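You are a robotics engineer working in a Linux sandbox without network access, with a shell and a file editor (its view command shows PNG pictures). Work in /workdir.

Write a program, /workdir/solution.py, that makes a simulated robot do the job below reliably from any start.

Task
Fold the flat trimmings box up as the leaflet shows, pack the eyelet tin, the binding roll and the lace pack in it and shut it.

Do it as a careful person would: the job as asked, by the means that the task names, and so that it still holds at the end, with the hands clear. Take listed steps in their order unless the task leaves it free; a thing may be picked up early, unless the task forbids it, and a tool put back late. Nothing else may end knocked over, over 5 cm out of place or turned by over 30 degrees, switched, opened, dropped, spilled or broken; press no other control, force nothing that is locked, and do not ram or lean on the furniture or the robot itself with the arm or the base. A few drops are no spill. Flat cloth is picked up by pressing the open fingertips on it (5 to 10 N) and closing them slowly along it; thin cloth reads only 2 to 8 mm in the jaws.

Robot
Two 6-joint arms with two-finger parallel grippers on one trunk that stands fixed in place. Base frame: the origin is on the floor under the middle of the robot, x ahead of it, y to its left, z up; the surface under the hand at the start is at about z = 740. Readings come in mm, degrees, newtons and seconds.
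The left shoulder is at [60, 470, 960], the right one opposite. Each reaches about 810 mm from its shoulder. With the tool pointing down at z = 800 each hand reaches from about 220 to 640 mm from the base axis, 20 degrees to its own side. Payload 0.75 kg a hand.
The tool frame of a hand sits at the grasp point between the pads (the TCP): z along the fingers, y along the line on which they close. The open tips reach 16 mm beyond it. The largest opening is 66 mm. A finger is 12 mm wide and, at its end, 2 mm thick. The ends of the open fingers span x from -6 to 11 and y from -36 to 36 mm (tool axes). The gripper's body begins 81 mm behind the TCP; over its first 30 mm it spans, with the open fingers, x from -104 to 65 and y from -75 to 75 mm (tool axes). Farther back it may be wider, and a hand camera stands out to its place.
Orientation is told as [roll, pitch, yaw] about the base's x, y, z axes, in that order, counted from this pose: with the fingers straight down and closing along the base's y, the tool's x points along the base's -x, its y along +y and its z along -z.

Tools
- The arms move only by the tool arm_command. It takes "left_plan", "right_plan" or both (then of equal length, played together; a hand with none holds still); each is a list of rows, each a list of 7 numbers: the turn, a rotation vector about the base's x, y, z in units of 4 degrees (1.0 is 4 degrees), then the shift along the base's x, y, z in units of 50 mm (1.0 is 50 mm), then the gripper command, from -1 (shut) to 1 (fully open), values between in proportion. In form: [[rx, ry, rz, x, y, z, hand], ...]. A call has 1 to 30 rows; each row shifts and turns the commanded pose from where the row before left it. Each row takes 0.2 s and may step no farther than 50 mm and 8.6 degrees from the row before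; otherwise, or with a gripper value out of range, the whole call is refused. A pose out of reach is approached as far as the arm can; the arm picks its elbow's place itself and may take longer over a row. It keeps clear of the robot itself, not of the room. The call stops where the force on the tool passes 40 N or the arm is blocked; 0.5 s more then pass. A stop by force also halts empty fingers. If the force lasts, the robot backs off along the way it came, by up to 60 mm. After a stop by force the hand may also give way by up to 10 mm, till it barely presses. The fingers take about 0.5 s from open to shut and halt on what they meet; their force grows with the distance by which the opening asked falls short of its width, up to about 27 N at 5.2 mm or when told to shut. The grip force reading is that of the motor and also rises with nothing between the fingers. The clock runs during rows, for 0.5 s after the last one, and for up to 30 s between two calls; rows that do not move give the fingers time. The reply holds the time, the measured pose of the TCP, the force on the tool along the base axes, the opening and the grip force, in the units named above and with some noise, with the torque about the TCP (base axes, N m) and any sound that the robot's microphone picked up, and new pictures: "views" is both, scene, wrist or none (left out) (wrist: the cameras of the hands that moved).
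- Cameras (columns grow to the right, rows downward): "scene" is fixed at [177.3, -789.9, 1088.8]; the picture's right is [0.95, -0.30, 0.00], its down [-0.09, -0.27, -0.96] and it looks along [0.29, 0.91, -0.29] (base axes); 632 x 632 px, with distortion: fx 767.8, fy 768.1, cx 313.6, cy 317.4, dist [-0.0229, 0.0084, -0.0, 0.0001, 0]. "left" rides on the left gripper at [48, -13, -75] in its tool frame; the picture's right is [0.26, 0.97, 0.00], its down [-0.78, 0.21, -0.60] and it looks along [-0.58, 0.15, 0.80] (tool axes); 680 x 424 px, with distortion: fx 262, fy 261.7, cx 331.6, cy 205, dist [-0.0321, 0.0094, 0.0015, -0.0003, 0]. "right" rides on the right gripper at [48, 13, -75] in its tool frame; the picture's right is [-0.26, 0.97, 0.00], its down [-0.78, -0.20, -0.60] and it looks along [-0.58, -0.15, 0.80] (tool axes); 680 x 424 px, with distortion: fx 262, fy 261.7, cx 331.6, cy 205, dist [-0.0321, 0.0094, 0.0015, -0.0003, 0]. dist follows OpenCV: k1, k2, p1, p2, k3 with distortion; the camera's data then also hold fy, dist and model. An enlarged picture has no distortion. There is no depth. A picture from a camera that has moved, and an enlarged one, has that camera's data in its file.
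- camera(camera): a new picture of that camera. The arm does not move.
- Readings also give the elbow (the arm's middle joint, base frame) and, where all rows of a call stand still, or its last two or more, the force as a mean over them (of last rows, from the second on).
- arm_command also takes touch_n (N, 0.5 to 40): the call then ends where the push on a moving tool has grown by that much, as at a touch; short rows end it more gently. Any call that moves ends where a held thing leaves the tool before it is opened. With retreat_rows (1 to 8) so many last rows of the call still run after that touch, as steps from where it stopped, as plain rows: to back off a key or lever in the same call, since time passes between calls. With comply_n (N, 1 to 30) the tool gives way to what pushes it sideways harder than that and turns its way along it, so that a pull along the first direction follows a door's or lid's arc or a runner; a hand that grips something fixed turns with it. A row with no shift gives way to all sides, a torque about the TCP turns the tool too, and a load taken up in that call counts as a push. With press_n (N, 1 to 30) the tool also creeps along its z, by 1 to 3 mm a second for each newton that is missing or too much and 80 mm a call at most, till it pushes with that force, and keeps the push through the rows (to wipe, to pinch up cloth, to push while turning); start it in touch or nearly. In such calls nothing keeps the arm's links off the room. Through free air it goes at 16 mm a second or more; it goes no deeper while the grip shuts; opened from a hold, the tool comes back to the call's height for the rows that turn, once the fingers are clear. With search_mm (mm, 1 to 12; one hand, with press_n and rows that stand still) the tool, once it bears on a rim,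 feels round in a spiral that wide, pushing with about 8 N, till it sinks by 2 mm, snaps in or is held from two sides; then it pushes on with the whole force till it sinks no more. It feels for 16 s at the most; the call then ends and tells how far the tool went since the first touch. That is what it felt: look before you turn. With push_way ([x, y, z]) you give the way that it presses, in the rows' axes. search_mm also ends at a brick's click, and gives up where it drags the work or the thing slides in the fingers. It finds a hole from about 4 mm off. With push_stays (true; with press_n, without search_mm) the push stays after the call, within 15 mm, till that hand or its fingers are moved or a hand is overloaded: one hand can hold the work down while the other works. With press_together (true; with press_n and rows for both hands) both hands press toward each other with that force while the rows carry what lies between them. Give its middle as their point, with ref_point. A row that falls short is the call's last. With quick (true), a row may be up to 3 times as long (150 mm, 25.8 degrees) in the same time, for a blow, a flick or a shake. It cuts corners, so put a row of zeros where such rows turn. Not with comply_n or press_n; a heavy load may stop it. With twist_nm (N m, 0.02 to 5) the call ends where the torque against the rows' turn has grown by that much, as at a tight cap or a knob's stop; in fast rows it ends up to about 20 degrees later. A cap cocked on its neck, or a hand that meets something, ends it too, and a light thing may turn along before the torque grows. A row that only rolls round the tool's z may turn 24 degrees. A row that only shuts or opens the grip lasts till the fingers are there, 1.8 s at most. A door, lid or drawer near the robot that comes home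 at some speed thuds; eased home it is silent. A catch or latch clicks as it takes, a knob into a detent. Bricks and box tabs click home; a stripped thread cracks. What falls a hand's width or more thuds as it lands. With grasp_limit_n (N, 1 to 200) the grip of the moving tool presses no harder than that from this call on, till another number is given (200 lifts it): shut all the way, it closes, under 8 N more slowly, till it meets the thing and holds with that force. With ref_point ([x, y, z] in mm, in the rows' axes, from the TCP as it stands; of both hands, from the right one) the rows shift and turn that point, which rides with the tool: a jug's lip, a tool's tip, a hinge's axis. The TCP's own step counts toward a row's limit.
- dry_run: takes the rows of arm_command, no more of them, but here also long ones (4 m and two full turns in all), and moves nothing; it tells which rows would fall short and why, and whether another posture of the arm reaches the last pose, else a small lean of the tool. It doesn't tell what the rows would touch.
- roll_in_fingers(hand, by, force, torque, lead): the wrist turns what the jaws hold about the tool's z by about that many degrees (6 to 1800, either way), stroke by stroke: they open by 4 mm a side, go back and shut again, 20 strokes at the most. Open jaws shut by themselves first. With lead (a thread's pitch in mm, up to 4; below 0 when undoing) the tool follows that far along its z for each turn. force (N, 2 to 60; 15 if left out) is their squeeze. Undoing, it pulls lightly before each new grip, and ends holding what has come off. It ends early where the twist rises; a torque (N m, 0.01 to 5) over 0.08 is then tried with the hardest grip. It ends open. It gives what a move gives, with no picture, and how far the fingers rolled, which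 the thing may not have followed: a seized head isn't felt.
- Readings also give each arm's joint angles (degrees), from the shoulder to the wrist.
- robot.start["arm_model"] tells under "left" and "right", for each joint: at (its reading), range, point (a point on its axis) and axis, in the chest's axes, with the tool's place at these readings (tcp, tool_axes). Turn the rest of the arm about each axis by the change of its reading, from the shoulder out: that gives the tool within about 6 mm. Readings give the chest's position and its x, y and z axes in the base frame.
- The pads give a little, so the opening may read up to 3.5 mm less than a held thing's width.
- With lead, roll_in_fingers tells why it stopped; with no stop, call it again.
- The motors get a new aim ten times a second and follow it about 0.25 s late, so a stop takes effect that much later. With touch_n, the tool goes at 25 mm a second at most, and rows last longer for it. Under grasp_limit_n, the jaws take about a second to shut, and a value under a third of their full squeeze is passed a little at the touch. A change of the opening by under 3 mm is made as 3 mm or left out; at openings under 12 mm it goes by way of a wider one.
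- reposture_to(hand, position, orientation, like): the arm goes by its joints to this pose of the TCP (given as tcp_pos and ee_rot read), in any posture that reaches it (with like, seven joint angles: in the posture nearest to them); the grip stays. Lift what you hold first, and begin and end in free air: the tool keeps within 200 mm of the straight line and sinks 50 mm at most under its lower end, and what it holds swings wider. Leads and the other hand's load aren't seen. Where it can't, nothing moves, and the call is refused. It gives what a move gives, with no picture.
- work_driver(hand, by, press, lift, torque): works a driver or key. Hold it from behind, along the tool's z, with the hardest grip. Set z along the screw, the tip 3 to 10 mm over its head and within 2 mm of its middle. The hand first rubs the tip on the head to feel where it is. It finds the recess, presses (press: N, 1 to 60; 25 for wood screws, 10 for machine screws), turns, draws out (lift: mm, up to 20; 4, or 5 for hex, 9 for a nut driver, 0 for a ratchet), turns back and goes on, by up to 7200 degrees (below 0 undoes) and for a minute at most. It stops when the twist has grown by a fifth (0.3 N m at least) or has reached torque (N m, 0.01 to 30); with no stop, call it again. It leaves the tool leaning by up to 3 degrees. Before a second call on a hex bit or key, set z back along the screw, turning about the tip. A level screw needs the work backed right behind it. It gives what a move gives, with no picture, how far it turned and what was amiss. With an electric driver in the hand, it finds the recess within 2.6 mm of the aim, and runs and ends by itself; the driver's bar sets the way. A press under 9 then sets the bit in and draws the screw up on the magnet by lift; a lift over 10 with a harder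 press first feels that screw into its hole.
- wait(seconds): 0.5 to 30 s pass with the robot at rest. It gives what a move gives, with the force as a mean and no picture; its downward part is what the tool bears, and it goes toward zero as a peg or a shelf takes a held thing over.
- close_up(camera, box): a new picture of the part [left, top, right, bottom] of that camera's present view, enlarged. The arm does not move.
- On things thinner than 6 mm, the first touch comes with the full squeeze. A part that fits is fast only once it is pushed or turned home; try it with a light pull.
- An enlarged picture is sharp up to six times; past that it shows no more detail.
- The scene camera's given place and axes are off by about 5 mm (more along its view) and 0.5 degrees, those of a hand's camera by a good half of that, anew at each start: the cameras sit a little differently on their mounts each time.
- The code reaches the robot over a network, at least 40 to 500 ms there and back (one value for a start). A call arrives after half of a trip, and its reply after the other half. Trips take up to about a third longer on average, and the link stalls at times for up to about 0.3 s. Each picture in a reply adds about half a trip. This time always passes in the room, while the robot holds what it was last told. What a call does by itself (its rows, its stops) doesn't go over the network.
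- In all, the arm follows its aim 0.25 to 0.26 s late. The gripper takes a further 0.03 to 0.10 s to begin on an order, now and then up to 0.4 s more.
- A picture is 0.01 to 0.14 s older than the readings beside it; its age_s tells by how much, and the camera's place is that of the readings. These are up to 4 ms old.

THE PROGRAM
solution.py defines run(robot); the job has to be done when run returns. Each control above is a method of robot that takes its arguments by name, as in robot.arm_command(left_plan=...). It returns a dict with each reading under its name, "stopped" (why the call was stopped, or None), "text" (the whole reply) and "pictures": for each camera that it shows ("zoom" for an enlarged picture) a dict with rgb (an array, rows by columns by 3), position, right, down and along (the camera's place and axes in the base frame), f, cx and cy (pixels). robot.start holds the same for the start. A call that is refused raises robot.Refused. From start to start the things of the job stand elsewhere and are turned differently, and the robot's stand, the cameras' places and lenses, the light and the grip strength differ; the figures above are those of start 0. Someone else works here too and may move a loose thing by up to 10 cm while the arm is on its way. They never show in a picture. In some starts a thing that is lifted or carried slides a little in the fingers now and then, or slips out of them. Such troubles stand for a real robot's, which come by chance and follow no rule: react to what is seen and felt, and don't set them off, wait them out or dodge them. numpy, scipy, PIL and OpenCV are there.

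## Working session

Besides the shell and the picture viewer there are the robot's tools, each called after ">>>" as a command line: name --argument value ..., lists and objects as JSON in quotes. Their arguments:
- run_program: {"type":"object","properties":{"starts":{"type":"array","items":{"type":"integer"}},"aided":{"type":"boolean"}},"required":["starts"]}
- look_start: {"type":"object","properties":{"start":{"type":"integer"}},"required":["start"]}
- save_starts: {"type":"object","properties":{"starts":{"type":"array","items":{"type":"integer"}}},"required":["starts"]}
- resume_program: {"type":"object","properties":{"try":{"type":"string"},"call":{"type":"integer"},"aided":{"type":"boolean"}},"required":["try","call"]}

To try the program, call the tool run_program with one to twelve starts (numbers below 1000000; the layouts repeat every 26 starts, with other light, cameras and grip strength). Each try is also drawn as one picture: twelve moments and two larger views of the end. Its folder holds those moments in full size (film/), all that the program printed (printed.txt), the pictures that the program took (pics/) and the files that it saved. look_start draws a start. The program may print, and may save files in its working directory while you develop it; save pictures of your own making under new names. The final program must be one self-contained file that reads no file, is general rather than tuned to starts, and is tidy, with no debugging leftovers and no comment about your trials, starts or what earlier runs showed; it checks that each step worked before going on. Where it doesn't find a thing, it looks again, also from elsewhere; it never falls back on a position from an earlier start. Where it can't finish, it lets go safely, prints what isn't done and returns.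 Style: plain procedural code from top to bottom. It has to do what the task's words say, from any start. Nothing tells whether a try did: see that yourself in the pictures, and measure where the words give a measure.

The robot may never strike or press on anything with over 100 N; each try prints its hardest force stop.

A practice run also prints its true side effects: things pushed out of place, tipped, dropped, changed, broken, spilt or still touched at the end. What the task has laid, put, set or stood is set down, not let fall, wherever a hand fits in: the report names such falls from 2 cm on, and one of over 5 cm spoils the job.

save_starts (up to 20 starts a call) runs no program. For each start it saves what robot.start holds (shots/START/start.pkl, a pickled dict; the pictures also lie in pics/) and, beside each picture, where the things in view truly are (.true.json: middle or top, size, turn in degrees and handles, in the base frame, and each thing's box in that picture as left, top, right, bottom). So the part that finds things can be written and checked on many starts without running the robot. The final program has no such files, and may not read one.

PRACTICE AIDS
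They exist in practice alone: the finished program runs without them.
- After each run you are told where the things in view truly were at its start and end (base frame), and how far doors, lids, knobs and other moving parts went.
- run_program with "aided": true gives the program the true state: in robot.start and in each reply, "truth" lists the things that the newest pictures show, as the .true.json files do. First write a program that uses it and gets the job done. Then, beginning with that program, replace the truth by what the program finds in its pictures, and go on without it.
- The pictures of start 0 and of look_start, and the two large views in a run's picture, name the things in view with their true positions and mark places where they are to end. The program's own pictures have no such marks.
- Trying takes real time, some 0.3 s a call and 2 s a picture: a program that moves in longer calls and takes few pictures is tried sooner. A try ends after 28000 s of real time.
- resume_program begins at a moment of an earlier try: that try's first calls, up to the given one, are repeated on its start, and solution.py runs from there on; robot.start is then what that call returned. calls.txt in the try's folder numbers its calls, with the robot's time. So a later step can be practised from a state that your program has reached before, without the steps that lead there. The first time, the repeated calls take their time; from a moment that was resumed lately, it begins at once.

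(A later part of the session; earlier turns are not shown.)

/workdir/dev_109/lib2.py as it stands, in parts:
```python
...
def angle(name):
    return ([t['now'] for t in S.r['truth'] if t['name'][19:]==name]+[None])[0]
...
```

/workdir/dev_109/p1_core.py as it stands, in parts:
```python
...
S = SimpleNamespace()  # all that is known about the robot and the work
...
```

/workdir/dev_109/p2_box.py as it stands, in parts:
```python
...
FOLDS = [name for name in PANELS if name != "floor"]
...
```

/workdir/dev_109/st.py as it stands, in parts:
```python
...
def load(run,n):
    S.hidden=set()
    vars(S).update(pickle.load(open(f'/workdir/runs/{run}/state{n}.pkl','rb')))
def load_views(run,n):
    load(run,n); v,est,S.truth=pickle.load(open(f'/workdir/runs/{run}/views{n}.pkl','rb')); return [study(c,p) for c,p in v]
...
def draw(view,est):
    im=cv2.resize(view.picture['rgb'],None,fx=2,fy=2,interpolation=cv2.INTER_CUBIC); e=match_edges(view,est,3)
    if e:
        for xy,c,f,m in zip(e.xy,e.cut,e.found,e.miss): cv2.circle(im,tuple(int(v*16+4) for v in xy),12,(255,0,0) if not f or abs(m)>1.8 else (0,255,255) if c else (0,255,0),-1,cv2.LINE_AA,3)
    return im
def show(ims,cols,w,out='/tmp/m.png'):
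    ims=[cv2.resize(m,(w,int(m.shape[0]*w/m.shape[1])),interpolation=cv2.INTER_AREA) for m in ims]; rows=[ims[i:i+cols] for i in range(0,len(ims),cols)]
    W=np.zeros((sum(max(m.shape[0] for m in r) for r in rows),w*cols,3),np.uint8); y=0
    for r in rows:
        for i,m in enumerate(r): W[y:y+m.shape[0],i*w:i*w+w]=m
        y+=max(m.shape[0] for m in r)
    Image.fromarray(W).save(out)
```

View /tmp/m.png

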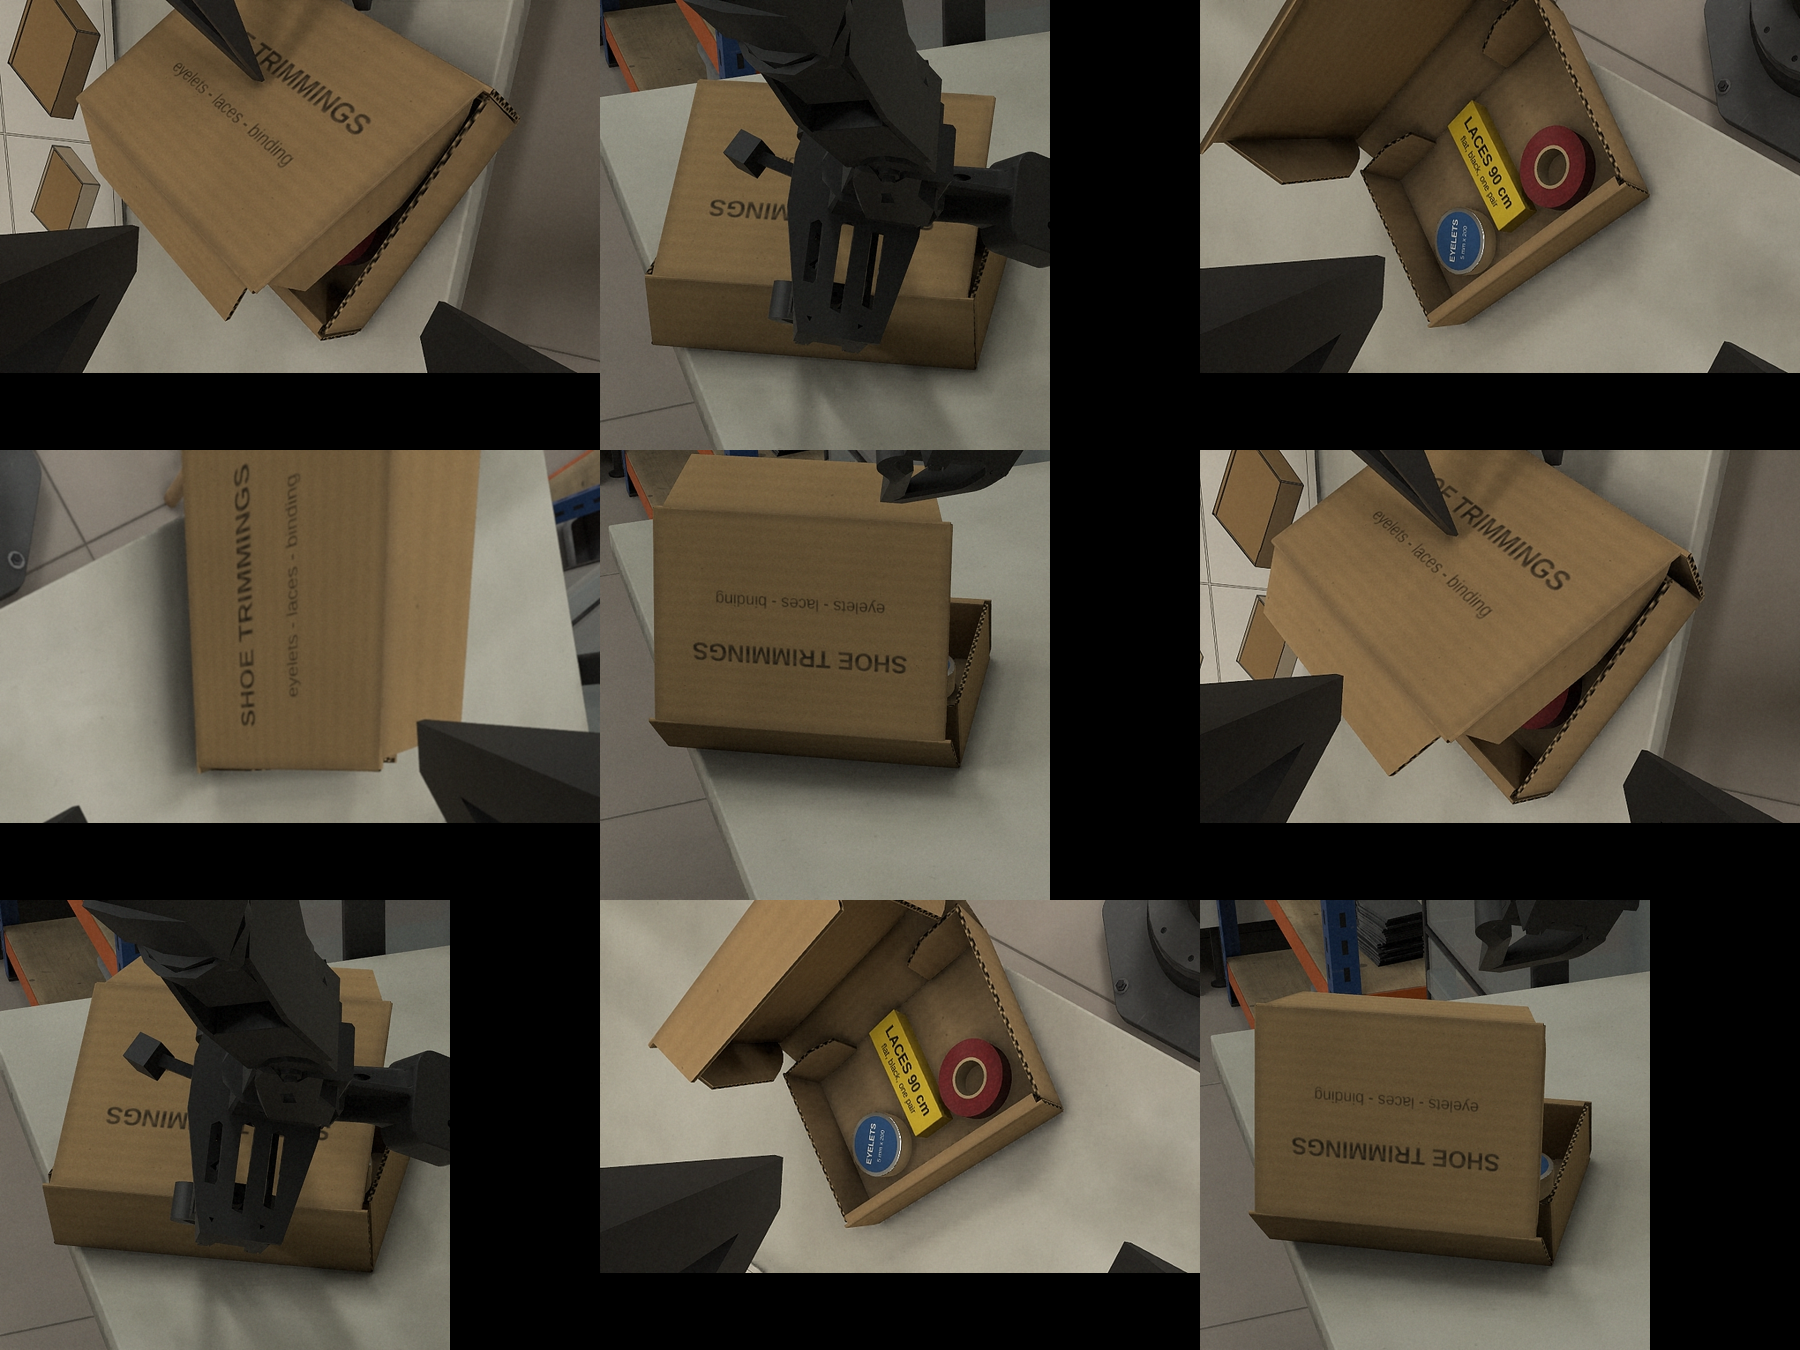

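```bash
cd /workdir/dev; cat p4_look.py | sed -n 60,161p; python3 - <<'E'
exec(open('st.py').read())
ims=[]
for n in (666,680,692):
    views=load_views('109_start18',n)
    ims+=[draw(v,S.est) for v in views]
    print(n,{k:round(angle(k)) for k in FOLDS})
show(ims,3,620)
E
```

```text
# ---------------------------------------------------------------- looking

CAMERAS = (*HANDS, "scene")
SURVEYS = [(105, 35, 400, 0), (150, 20, 360, 70), (80, 25, 400, 30)]  # azimuth, zenith angle, distance, spin
CALIBRATION_VIEWS = [(40, 200, 180, 12, 400, 90), (0, 0, 170, 10, 340, 0), (0, 40, 180, 25, 300, -90), (0, 0, 90, 20, 300, 140),
                     (-20, 60, -120, 30, 280, 90), (0, 0, 200, 35, 330, 90), (0, 0, 70, 45, 300, 60), (0, 0, 70, 45, 300, -60)]


def aimed(h, target, az, zenith, distance, spin):
    """Tip and tool axes with which the hand's camera, so far from the target, sees it just past the fingers."""
    e = rz(az * SIDE[h])[:, 0]
    R = grip(e, zenith, rz(-90 * SIDE[h]) @ -e) @ rz(spin * SIDE[h]) @ ry(14)
    return target + distance * swing(e, 90 - zenith) + R @ (TIP - [48, -13 * SIDE[h], -75]), R


def park(h, survey=0):
    """Takes the hand up to where its camera overlooks the box."""
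    points = box_points()
    target = np.clip((points.min(0) + points.max(0)) / 2, [380, -60, TABLE], [480, 60, TABLE + 40])
    p, R = aimed(h, target + [0, 25 * SIDE[h], 0], *SURVEYS[survey])
    if h not in S.idle or norm(p - S.goal[h][0]) > 40 or norm(turn_between(R, S.goal[h][1])) > 5:
        travel(h, p, R, 66, height=930)
    S.idle.add(h)


def overview(survey=0):
    for h in HANDS:
        park(h, survey)
    return [full_view(camera) for camera in CAMERAS]


def find_blank():
    """Finds the blank, and from many views of it how far the joints and cameras are off their readings."""
    for survey in range(len(SURVEYS)):
        views = overview(survey)
        S.est["box"] = search_blank(views)
        S.mirror = 1 if abs(S.est["box"][2]) < 90 else -1
        for h in HANDS:
            for x, y, *view in CALIBRATION_VIEWS:
                p, R = aimed(h, np.array([440 + x, (60 + y) * SIDE[h] + at(0, 57)[1] / 2, TABLE]), *view)
                if room(h, p, R, 66) > -3:
                    travel(h, p, R, 66, height=860)
                    views.append(full_view(h))
            park(h)
        corners = {h: find_tip_corners(h, views) for h in HANDS}
        S.est = refine(views, S.est, CALIBRATION, (50, 40, 30, 20, 12, 7, 4, 3, 3),
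                       lambda est: np.ravel([own_picture(h, est, TIP_CORNERS) - corners[h] for h in HANDS]) / 0.7)
        for h in HANDS:
            S.goal[h] = [*pose(h), ZERO]
        report("blank", views)  #dev
        if agreement(views, S.est)[0] > 0.72:
            return views
    raise Trouble("the blank was not found")


def fit_views(views, folds, guesses=()):
    """Takes over the fit to these views if it is a good one."""
    def doubtful(est):
        return [name for name in FOLDS if name not in S.fixed and (found := agreement(views, est, [name]))[0] < 0.25 and found[1] > 25]

    est = fit_box(views, S.est, folds, guesses)
    if doubts := doubtful(est):
        note("doubts", doubts)  #dev
        est = max(est, fit_box(views, est, doubts), key=lambda trial: agreement(views, trial)[0])
    if good := agreement(views, est)[0] > 0.55:
        S.est = est
    report("see" if good else "BAD", views, est)  #dev
    return good


def see(*folds, guesses=()):
    """Looks at the box, also from elsewhere if need be, and brings its estimate up to date; the named folds have moved."""
    for h in HANDS:
        park(h)
    S.views = [close_view(camera, box_points(), 40) for camera in CAMERAS]
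    if fit_views(S.views, folds, guesses):
        return
    for survey in (1, 2, 0):
        S.views = overview(survey)
        if fit_views(S.views, folds, guesses):
            return
    raise Trouble("the box can't be made out")


def note_things(views):
    """Takes over the places of those things that the views show, and tells which they are."""
    seen = {name: found for name in WIDTH if (found := locate(views, name)) is not None}
    S.things.update(seen)
    return seen


def find_thing(name):
    """Looks for a thing from all sides of the box and then over both ends of the table."""
    for survey in range(len(SURVEYS)):
        if name in note_things(overview(survey)):
            return
    for x, y in ((420, 300), (540, 240), (340, 380)):
        for h in HANDS:
            travel(h, *aimed(h, np.array([x, y * SIDE[h], TABLE]), 170, 20, 340, 0), 66, height=930)
            if name in note_things([full_view(h)]):
                return
    raise Trouble(f"the {name} was not found")
666 {'front wall': 89, 'wall top': 88, 'inner wall': 92, 'back wall': -1, 'lid': 2, 'flap': 68, 'near side': 89, 'near back ear': 86, 'near front ear': 90, 'near wing': 97, 'far side': 90, 'far back ear': 71, 'far front ear': 90, 'far wing': 96}
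680 {'front wall': 89, 'wall top': 88, 'inner wall': 92, 'back wall': 2, 'lid': 22, 'flap': 65, 'near side': 89, 'near back ear': 86, 'near front ear': 90, 'near wing': 98, 'far side': 89, 'far back ear': 75, 'far front ear': 90, 'far wing': 97}
692 {'front wall': 89, 'wall top': 88, 'inner wall': 92, 'back wall': 35, 'lid': 17, 'flap': 66, 'near side': 89, 'near back ear': 88, 'near front ear': 90, 'near wing': 96, 'far side': 88, 'far back ear': 87, 'far front ear': 90, 'far wing': 99}
```

View /tmp/m.png

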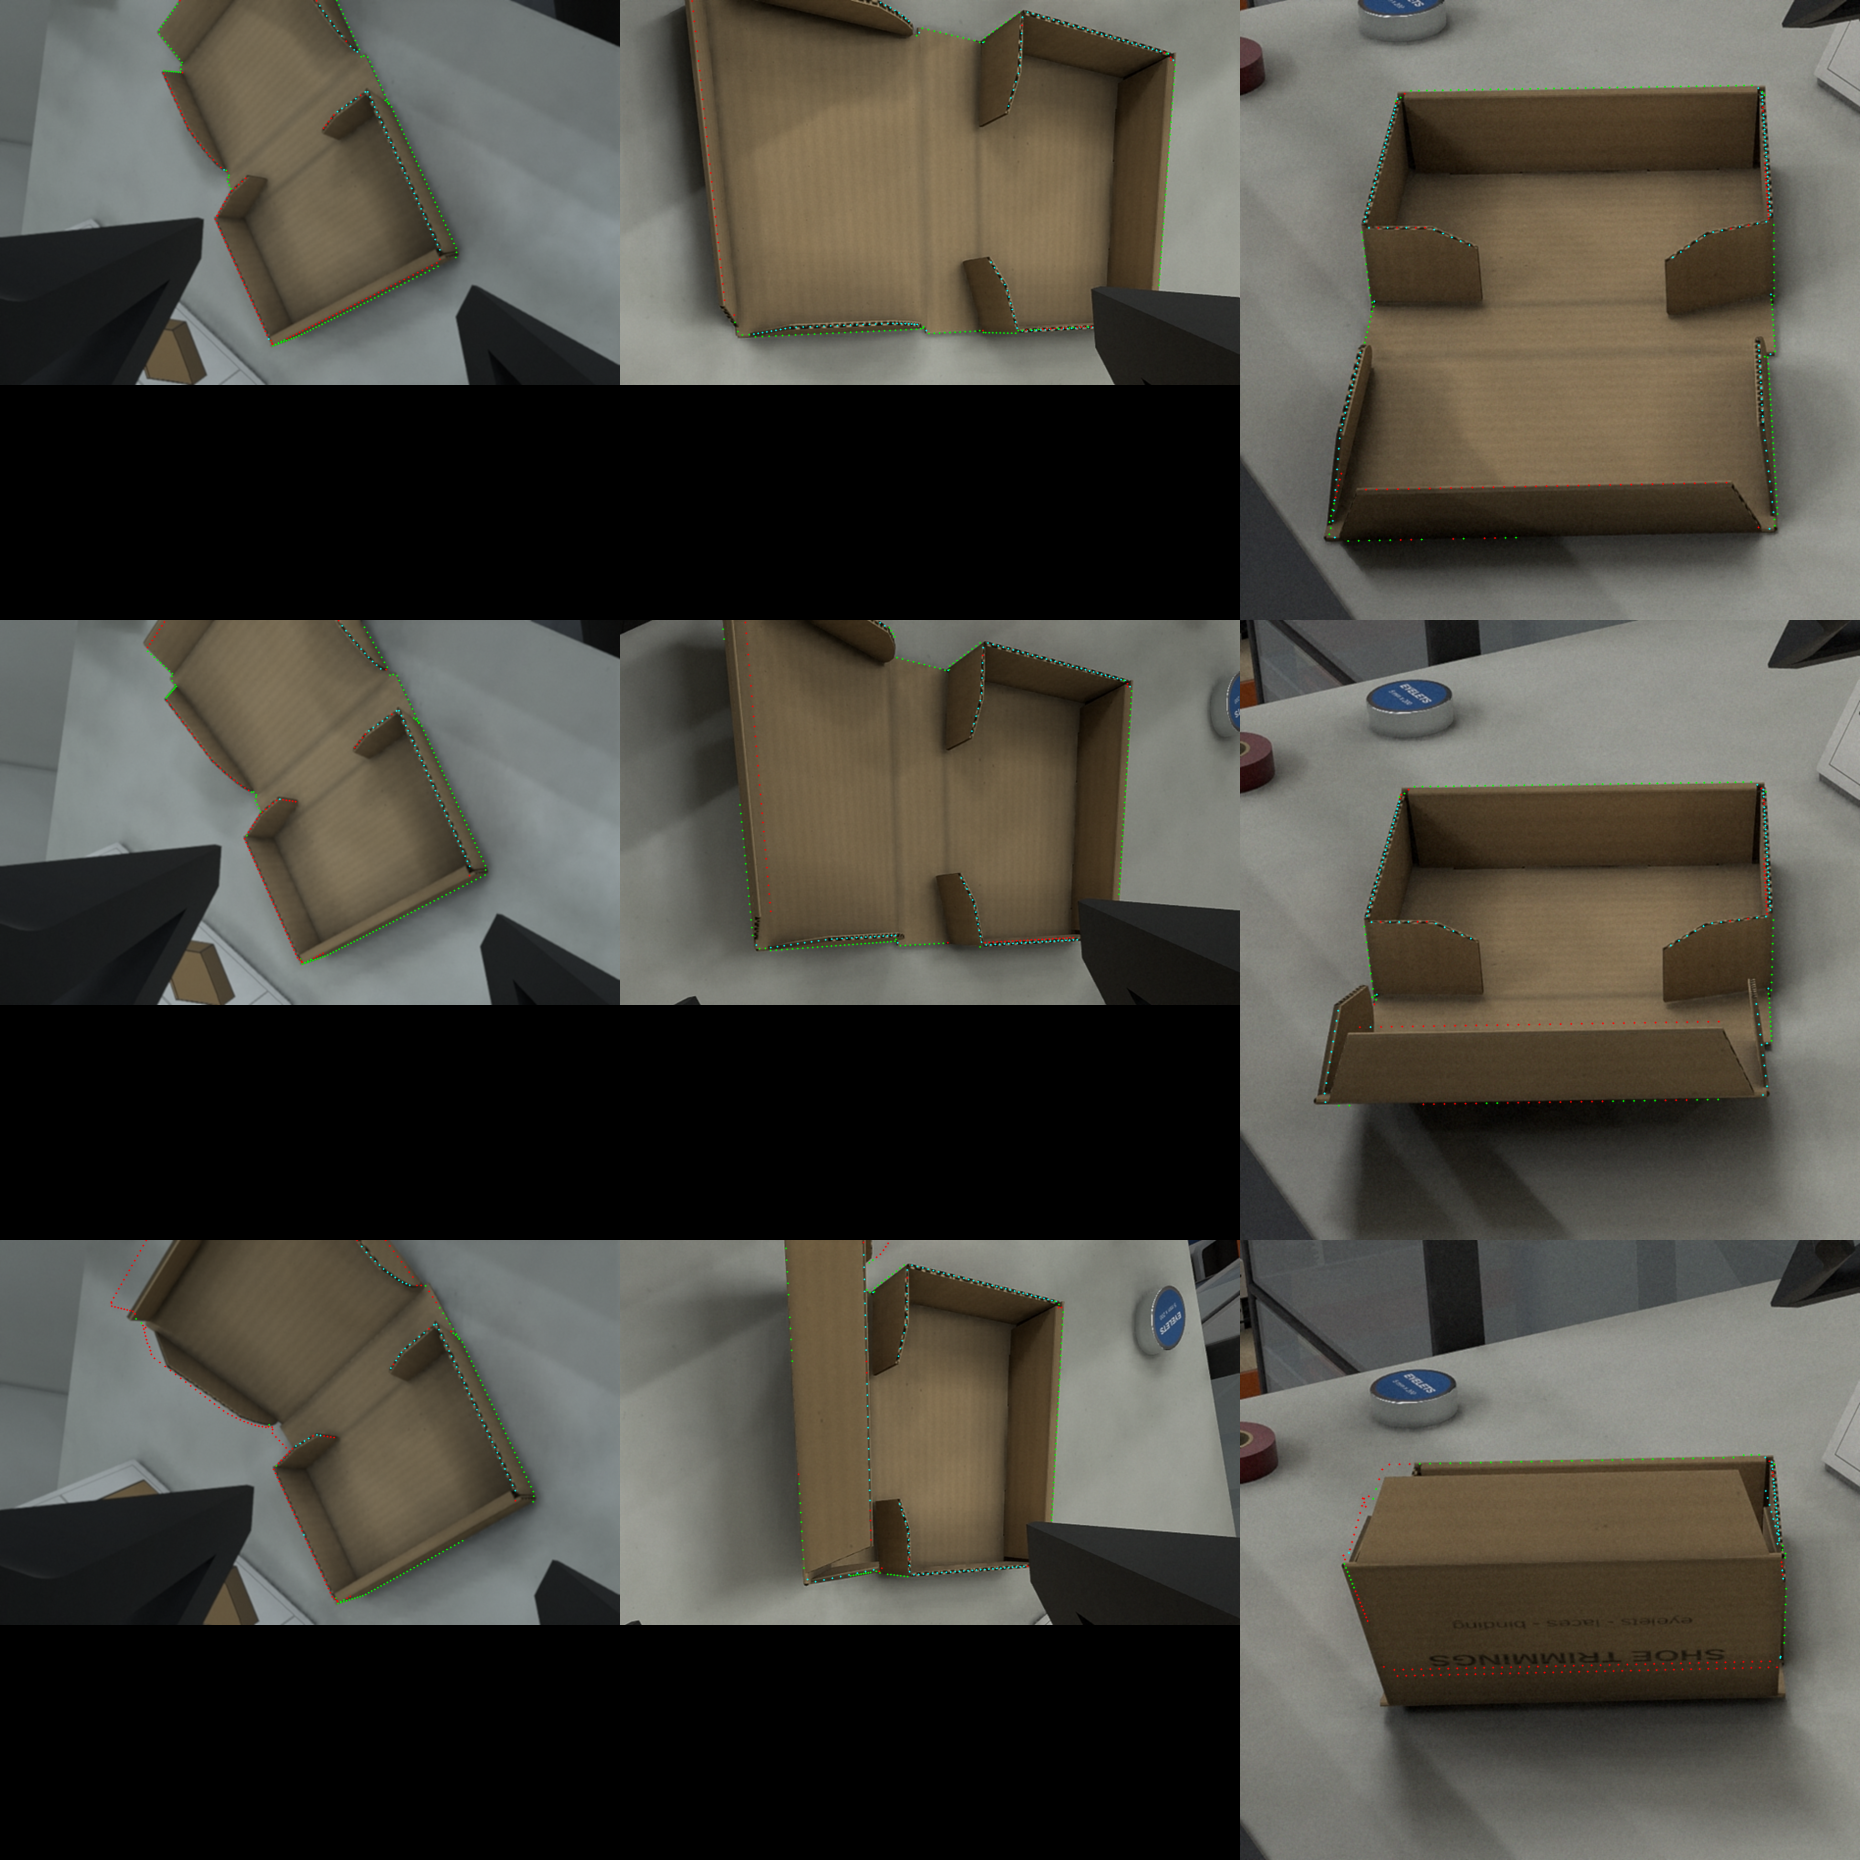

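```bash
cd /workdir/dev; python3 - <<'E'
import glob,pickle,re,os
exec(open('st.py').read())
for d in sorted(glob.glob('/workdir/runs/10[0-9]_start*')):
    try: L=open(d+'/log.txt').read().split('\n')
    except: continue
    idx=[i for i,l in enumerate(L) if '== raise the back wall' in l]
    if not idx: continue
    ns=sorted(int(re.findall(r'state(\d+)',f)[0]) for f in glob.glob(d+'/state*.pkl'))
    n0=int(L[idx[0]].split()[0])
    run=os.path.basename(d)
    if not [n for n in ns if n<=n0]: continue
    out=[]
    hist=[]
    for n in ns:
        if n<=n0:
            load(run,n); hist.append((round(angle('near back ear')),round(angle('far back ear'))))
    for n in [n for n in ns if n>n0][:2]:
        load(run,n); out.append((round(angle('back wall')),round(angle('lid'))))
    print(run,S.mirror,'near',[h[0] for h in hist if h[0]>40][:9],hist[-1][0],'far',[h[1] for h in hist if h[1]>40][:8],hist[-1][1],out)
E
sed -n '/^def go/,/^def move/p' p1_core.py; sed -n '/^def fit_box/,/^def [a-z_]*(/p' p3_vision.py
```

```text
104_start27 -1 near [84, 84, 84, 84, 84, 84, 84, 84, 83] 84 far [83, 83, 83, 83, 83, 82, 83, 82] 82 [(17, 3), (38, 3)]
104_start28 -1 near [86, 85, 85, 85, 85, 85, 85, 86, 85] 85 far [82, 82, 82, 82, 82, 82, 82, 81] 81 [(16, 4), (37, 3)]
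104_start30 -1 near [85, 86, 86, 85, 85, 85, 86, 86, 86] 85 far [83, 83, 83, 84, 84, 84, 84, 83] 83 [(19, 0), (38, 2)]
104_start31 -1 near [83, 82, 82, 82, 82, 82, 84, 84, 82] 81 far [83, 83, 83, 84, 84, 83, 81, 81] 82 [(17, 2), (38, 1)]
104_start32 -1 near [89, 88, 89, 88, 88, 87, 89, 88, 88] 87 far [84, 84, 83, 84, 84, 84, 84, 83] 83 [(18, 1), (38, 2)]
104_start33 1 near [81, 81, 81, 80, 80, 80, 81, 81, 80] 80 far [80, 80, 81, 81, 80, 80, 80, 80] 80 [(21, -1), (39, 1)]
104_start35 -1 near [92, 88, 87, 87, 87, 86, 87, 87, 87] 86 far [85, 85, 84, 85, 85, 85, 83, 83] 82 [(17, 3), (39, 0)]
104_start36 -1 near [88, 87, 87, 87, 87, 87, 87, 87, 87] 86 far [87, 87, 87, 87, 86, 86, 85, 85] 85 [(20, 2), (39, 2)]
104_start37 -1 near [88, 85, 85, 85, 85, 84, 85, 85, 85] 84 far [84, 83, 83, 83, 84, 83, 83, 83] 83 [(19, 2), (38, 3)]
104_start40 1 near [84, 84, 84, 84, 84, 84, 84, 84, 84] 82 far [85, 84, 84, 84, 85, 85, 85, 85] 68 [(1, 20), (2, 19)]
104_start41 1 near [83, 83, 83, 83, 82, 82, 83, 83, 83] 83 far [84, 84, 84, 84, 84, 84, 83, 84] 83 [(18, 2), (37, 1)]
107_start52 1 near [85, 85, 84, 84, 84, 84, 85, 84, 84] 84 far [84, 79, 79, 79, 78, 78, 79, 78] 78 [(20, 1), (38, 2)]
107_start55 1 near [85, 84, 84, 84, 84, 83, 84, 83, 83] 83 far [88, 88, 88, 88, 88, 88, 88, 89] 88 [(20, 0), (39, 1)]
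107_start57 -1 near [89, 88, 88, 87, 88, 87, 87, 89, 88] 87 far [88, 88, 88, 88, 89, 89, 88, 88] 88 [(19, 1), (38, 2)]
107_start58 -1 near [88, 88, 87, 87, 86, 87, 86, 87, 87] 86 far [89, 72, 93, 92, 93, 90, 90, 90] 90 [(20, 2), (38, 3)]
107_start60 -1 near [90, 90, 90, 90, 89, 90, 89, 89, 89] 87 far [90, 72, 94, 93, 93, 94, 92, 93] 91 [(20, 2), (39, 1)]
107_start61 -1 near [88, 86, 87, 87, 87, 87, 87, 87, 87] 84 far [84, 78, 74, 87, 87, 88, 86, 85] 84 [(19, 3), (42, -2)]
107_start63 -1 near [82, 81, 82, 81, 81, 80, 80, 81, 80] 80 far [88, 75, 75, 75, 75, 74, 75, 75] 74 [(5, 20), (14, 41)]
107_start64 1 near [88, 87, 88, 88, 87, 87, 87, 87, 87] 87 far [88, 86, 87, 87, 87, 87, 87, 86] 86 [(20, 0), (39, 1)]
107_start65 1 near [87, 86, 86, 86, 86, 86, 86, 86, 86] 86 far [89, 87, 85, 82, 77, 76, 76, 76] 78 [(15, 13), (41, 29)]
107_start66 1 near [83, 82, 81, 81, 81, 81, 82, 82, 81] 81 far [88, 85, 84, 85, 85, 85, 84, 84] 84 [(21, 1), (38, 1)]
107_start67 1 near [81, 81, 81, 80, 80, 80, 81, 81, 81] 79 far [86, 80, 80, 81, 81, 80, 80, 81] 79 [(19, 5), (38, 6)]
109_start16 -1 near [91, 91, 90, 90, 90, 90, 90, 90, 90] 89 far [87, 86, 85, 86, 86, 85, 85, 85] 85 [(19, 2), (38, 2)]
109_start17 -1 near [81, 80, 81, 80, 80, 80, 81, 80, 80] 79 far [87, 87, 87, 87, 87, 87, 87, 86] 86 [(20, 3), (37, 3)]
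109_start18 -1 near [90, 87, 87, 87, 87, 87, 88, 87, 87] 86 far [88, 87, 85, 82, 73, 71, 72, 71] 71 [(2, 22), (35, 17)]
109_start19 -1 near [87, 86, 86, 86, 85, 85, 85, 85, 85] 85 far [89, 63, 91, 90, 90, 91, 90, 90] 90 [(20, 1), (38, 1)]
109_start20 1 near [85, 84, 84, 84, 84, 84, 84, 84, 84] 84 far [89, 82, 82, 82, 82, 82, 82, 82] 82 [(20, 1), (38, 1)]
109_start21 -1 near [87, 87, 87, 87, 87, 87, 87, 86, 86] 86 far [84, 80, 80, 80, 80, 80, 79, 79] 79 [(19, 2), (38, 2)]
109_start22 -1 near [83, 82, 82, 82, 82, 82, 82, 82, 82] 81 far [84, 83, 83, 83, 83, 83, 83, 82] 82 [(22, 1), (38, 3)]
109_start23 -1 near [83, 83, 83, 83, 82, 82, 83, 82, 82] 81 far [85, 78, 78, 78, 78, 78, 78, 78] 77 [(17, 7), (36, 7)]
109_start24 -1 near [88, 87, 87, 87, 87, 87, 87, 87, 87] 85 far [86, 82, 71, 92, 93, 87, 88, 87] 87 [(21, 1), (39, 2)]
109_start25 1 near [88, 87, 87, 87, 87, 87, 87, 87, 88] 86 far [89, 89, 89, 89, 89, 89, 89, 88] 88 [(21, 1), (39, 0)]
109_start63 -1 near [87, 87, 87, 86, 86, 86, 86, 86, 86] 85 far [91, 74, 74, 92, 92, 90, 90, 90] 89 [(20, 1), (38, 1)]
109_start65 1 near [85, 85, 85, 85, 85, 85, 85, 85, 85] 85 far [90, 88, 88, 87, 87, 88, 87, 87] 88 [(19, 2), (38, 2)]
def go(paths, step=25, swivel=6, **options):
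    """Moves hands together along paths of (tip, axes, opening, force); what is left out or None stays.

    The joints are soft, so each command lies beyond its aim by their sag, friction and load."""
    rows, q, lag = {h: [] for h in paths}, {}, {}
    for h in paths:
        q[h] = read_joints(h)
        levers, sag, play = statics(h, q[h])
        lag[h] = np.clip((S.command[h] - S.bias[h] + sag - q[h] - levers @ S.goal[h][2] / SERVO) / play, -1, 1)
    command, goal, gap = dict(S.command), dict(S.goal), dict(S.gap)
    for points in zip(*paths.values()):
        start = dict(goal)
        for h, point in zip(paths, points):
            given = (*point, None, None, None, None)
            p, R, gap[h], force = [old if new is None else new for old, new in zip((*goal[h][:2], gap[h], goal[h][2]), given)]
            goal[h] = [p, R, force]
        turns = {h: turn_between(start[h][1], goal[h][1]) for h in paths}
        count = max(1, *[int(np.ceil(max(norm(goal[h][0] - start[h][0]) / step, norm(turns[h]) / swivel,
                                         norm(goal[h][2] - start[h][2]) / 6))) for h in paths])
        for k in range(1, count + 1):
            shift = {}
            for h in paths:
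                (p0, R0, f0), (p1, _, f1), t = start[h], goal[h], k / count
                aim, force = joints_for(h, p0 + (p1 - p0) * t, turn(*turns[h] * t) @ R0), f0 + (f1 - f0) * t
                if force[2] < -3.5:
                    before = joints_for(h, p0 + (p1 - p0) * (k - 1) / count, turn(*turns[h] * (k - 1) / count) @ R0)
                    lag[h] = np.clip((aim - before) / 0.12, -1, 1)
                else:
                    lag[h] = np.clip(lag[h] + (aim - q[h]) / 0.12, -1, 1)
                levers, sag, play = statics(h, aim)
                new = aim - sag + play * lag[h] + levers @ force / SERVO + S.bias[h]
                foresee(h, aim, lag[h], force)  #dev
                if (new < LOWEST).any() or (new > HIGHEST).any() or abs(new - command[h]).max() > 90:
                    note("unreachable", new, command[h], [f.name for f in traceback.extract_stack()[-5:-1]])  #dev
                    raise Trouble(f"the {h} hand can't reach that")
                (a, Ra), (b, Rb) = forward(h, command[h]), forward(h, new)
                shift[h] = np.r_[turn_between(Ra, Rb) / 4, (b - a) / 50]
                q[h], command[h] = aim, new
            parts = max(int(max(norm(d[:3]) / 2.1, norm(d[3:]) / 0.98)) + 1 for d in shift.values())
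            for h in paths:
                rows[h] += [[*map(float, shift[h] / parts), float(np.clip(gap[h] / 33 - 1, -1, 1))]] * parts
    S.command, S.goal, S.gap = command, goal, gap
    for i in range(0, len(rows[h]), 30):
        reply = call("arm_command", views="none", **{h + "_plan": rows[h][i:i + 30] for h in paths}, **options)
        short = [f"{key}: {reply[key]}" for key in reply if "out of reach" in key]
        if reply["stopped"] or short:
            for h in HANDS if reply["stopped"] else paths:
                q = read_joints(h)
                S.command[h], S.goal[h], S.bias[h] = q - statics(h, q)[1], [*pose(h), ZERO], np.zeros(6)
                S.lost.add(h)
            note("STOP", reply["stopped"], short)  #dev
            if S.held or "held thing" not in (reply["stopped"] or ""):
                raise Trouble(reply["stopped"] or short[0])
            go({h: [(*goal[h][:2], None, goal[h][2])] for h in HANDS}, step, swivel, **options)  # card has only slid off a finger
            break
    save()  #dev


def move(h, *path, **options):
def fit_box(views, est, folds, guesses=()):
    """Fits the box's place and its free folds; the named folds may stand at any angle, or as in one of the guesses."""
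    if guesses:
        est = likeliest(views, [est] + [folded(est, guess) for guess in guesses], "floor")
    for rough in (True, False):
        for name in folds:
            angles = range(-48 if "ear" in name else 0, 115, 8 if rough else 4)
            est = likeliest(views, [est] + [folded(est, {name: a}) for a in angles], name)
        if rough:
            est = slide_box(views, est)
        spread = {name: 8 if name in folds else 4 for name in FOLDS if name not in S.fixed}
        est = refine(views, est, {"box": [10, 10, 4], **spread}, (10, 6, 4) if rough else (4, 3, 3))
    return est
```

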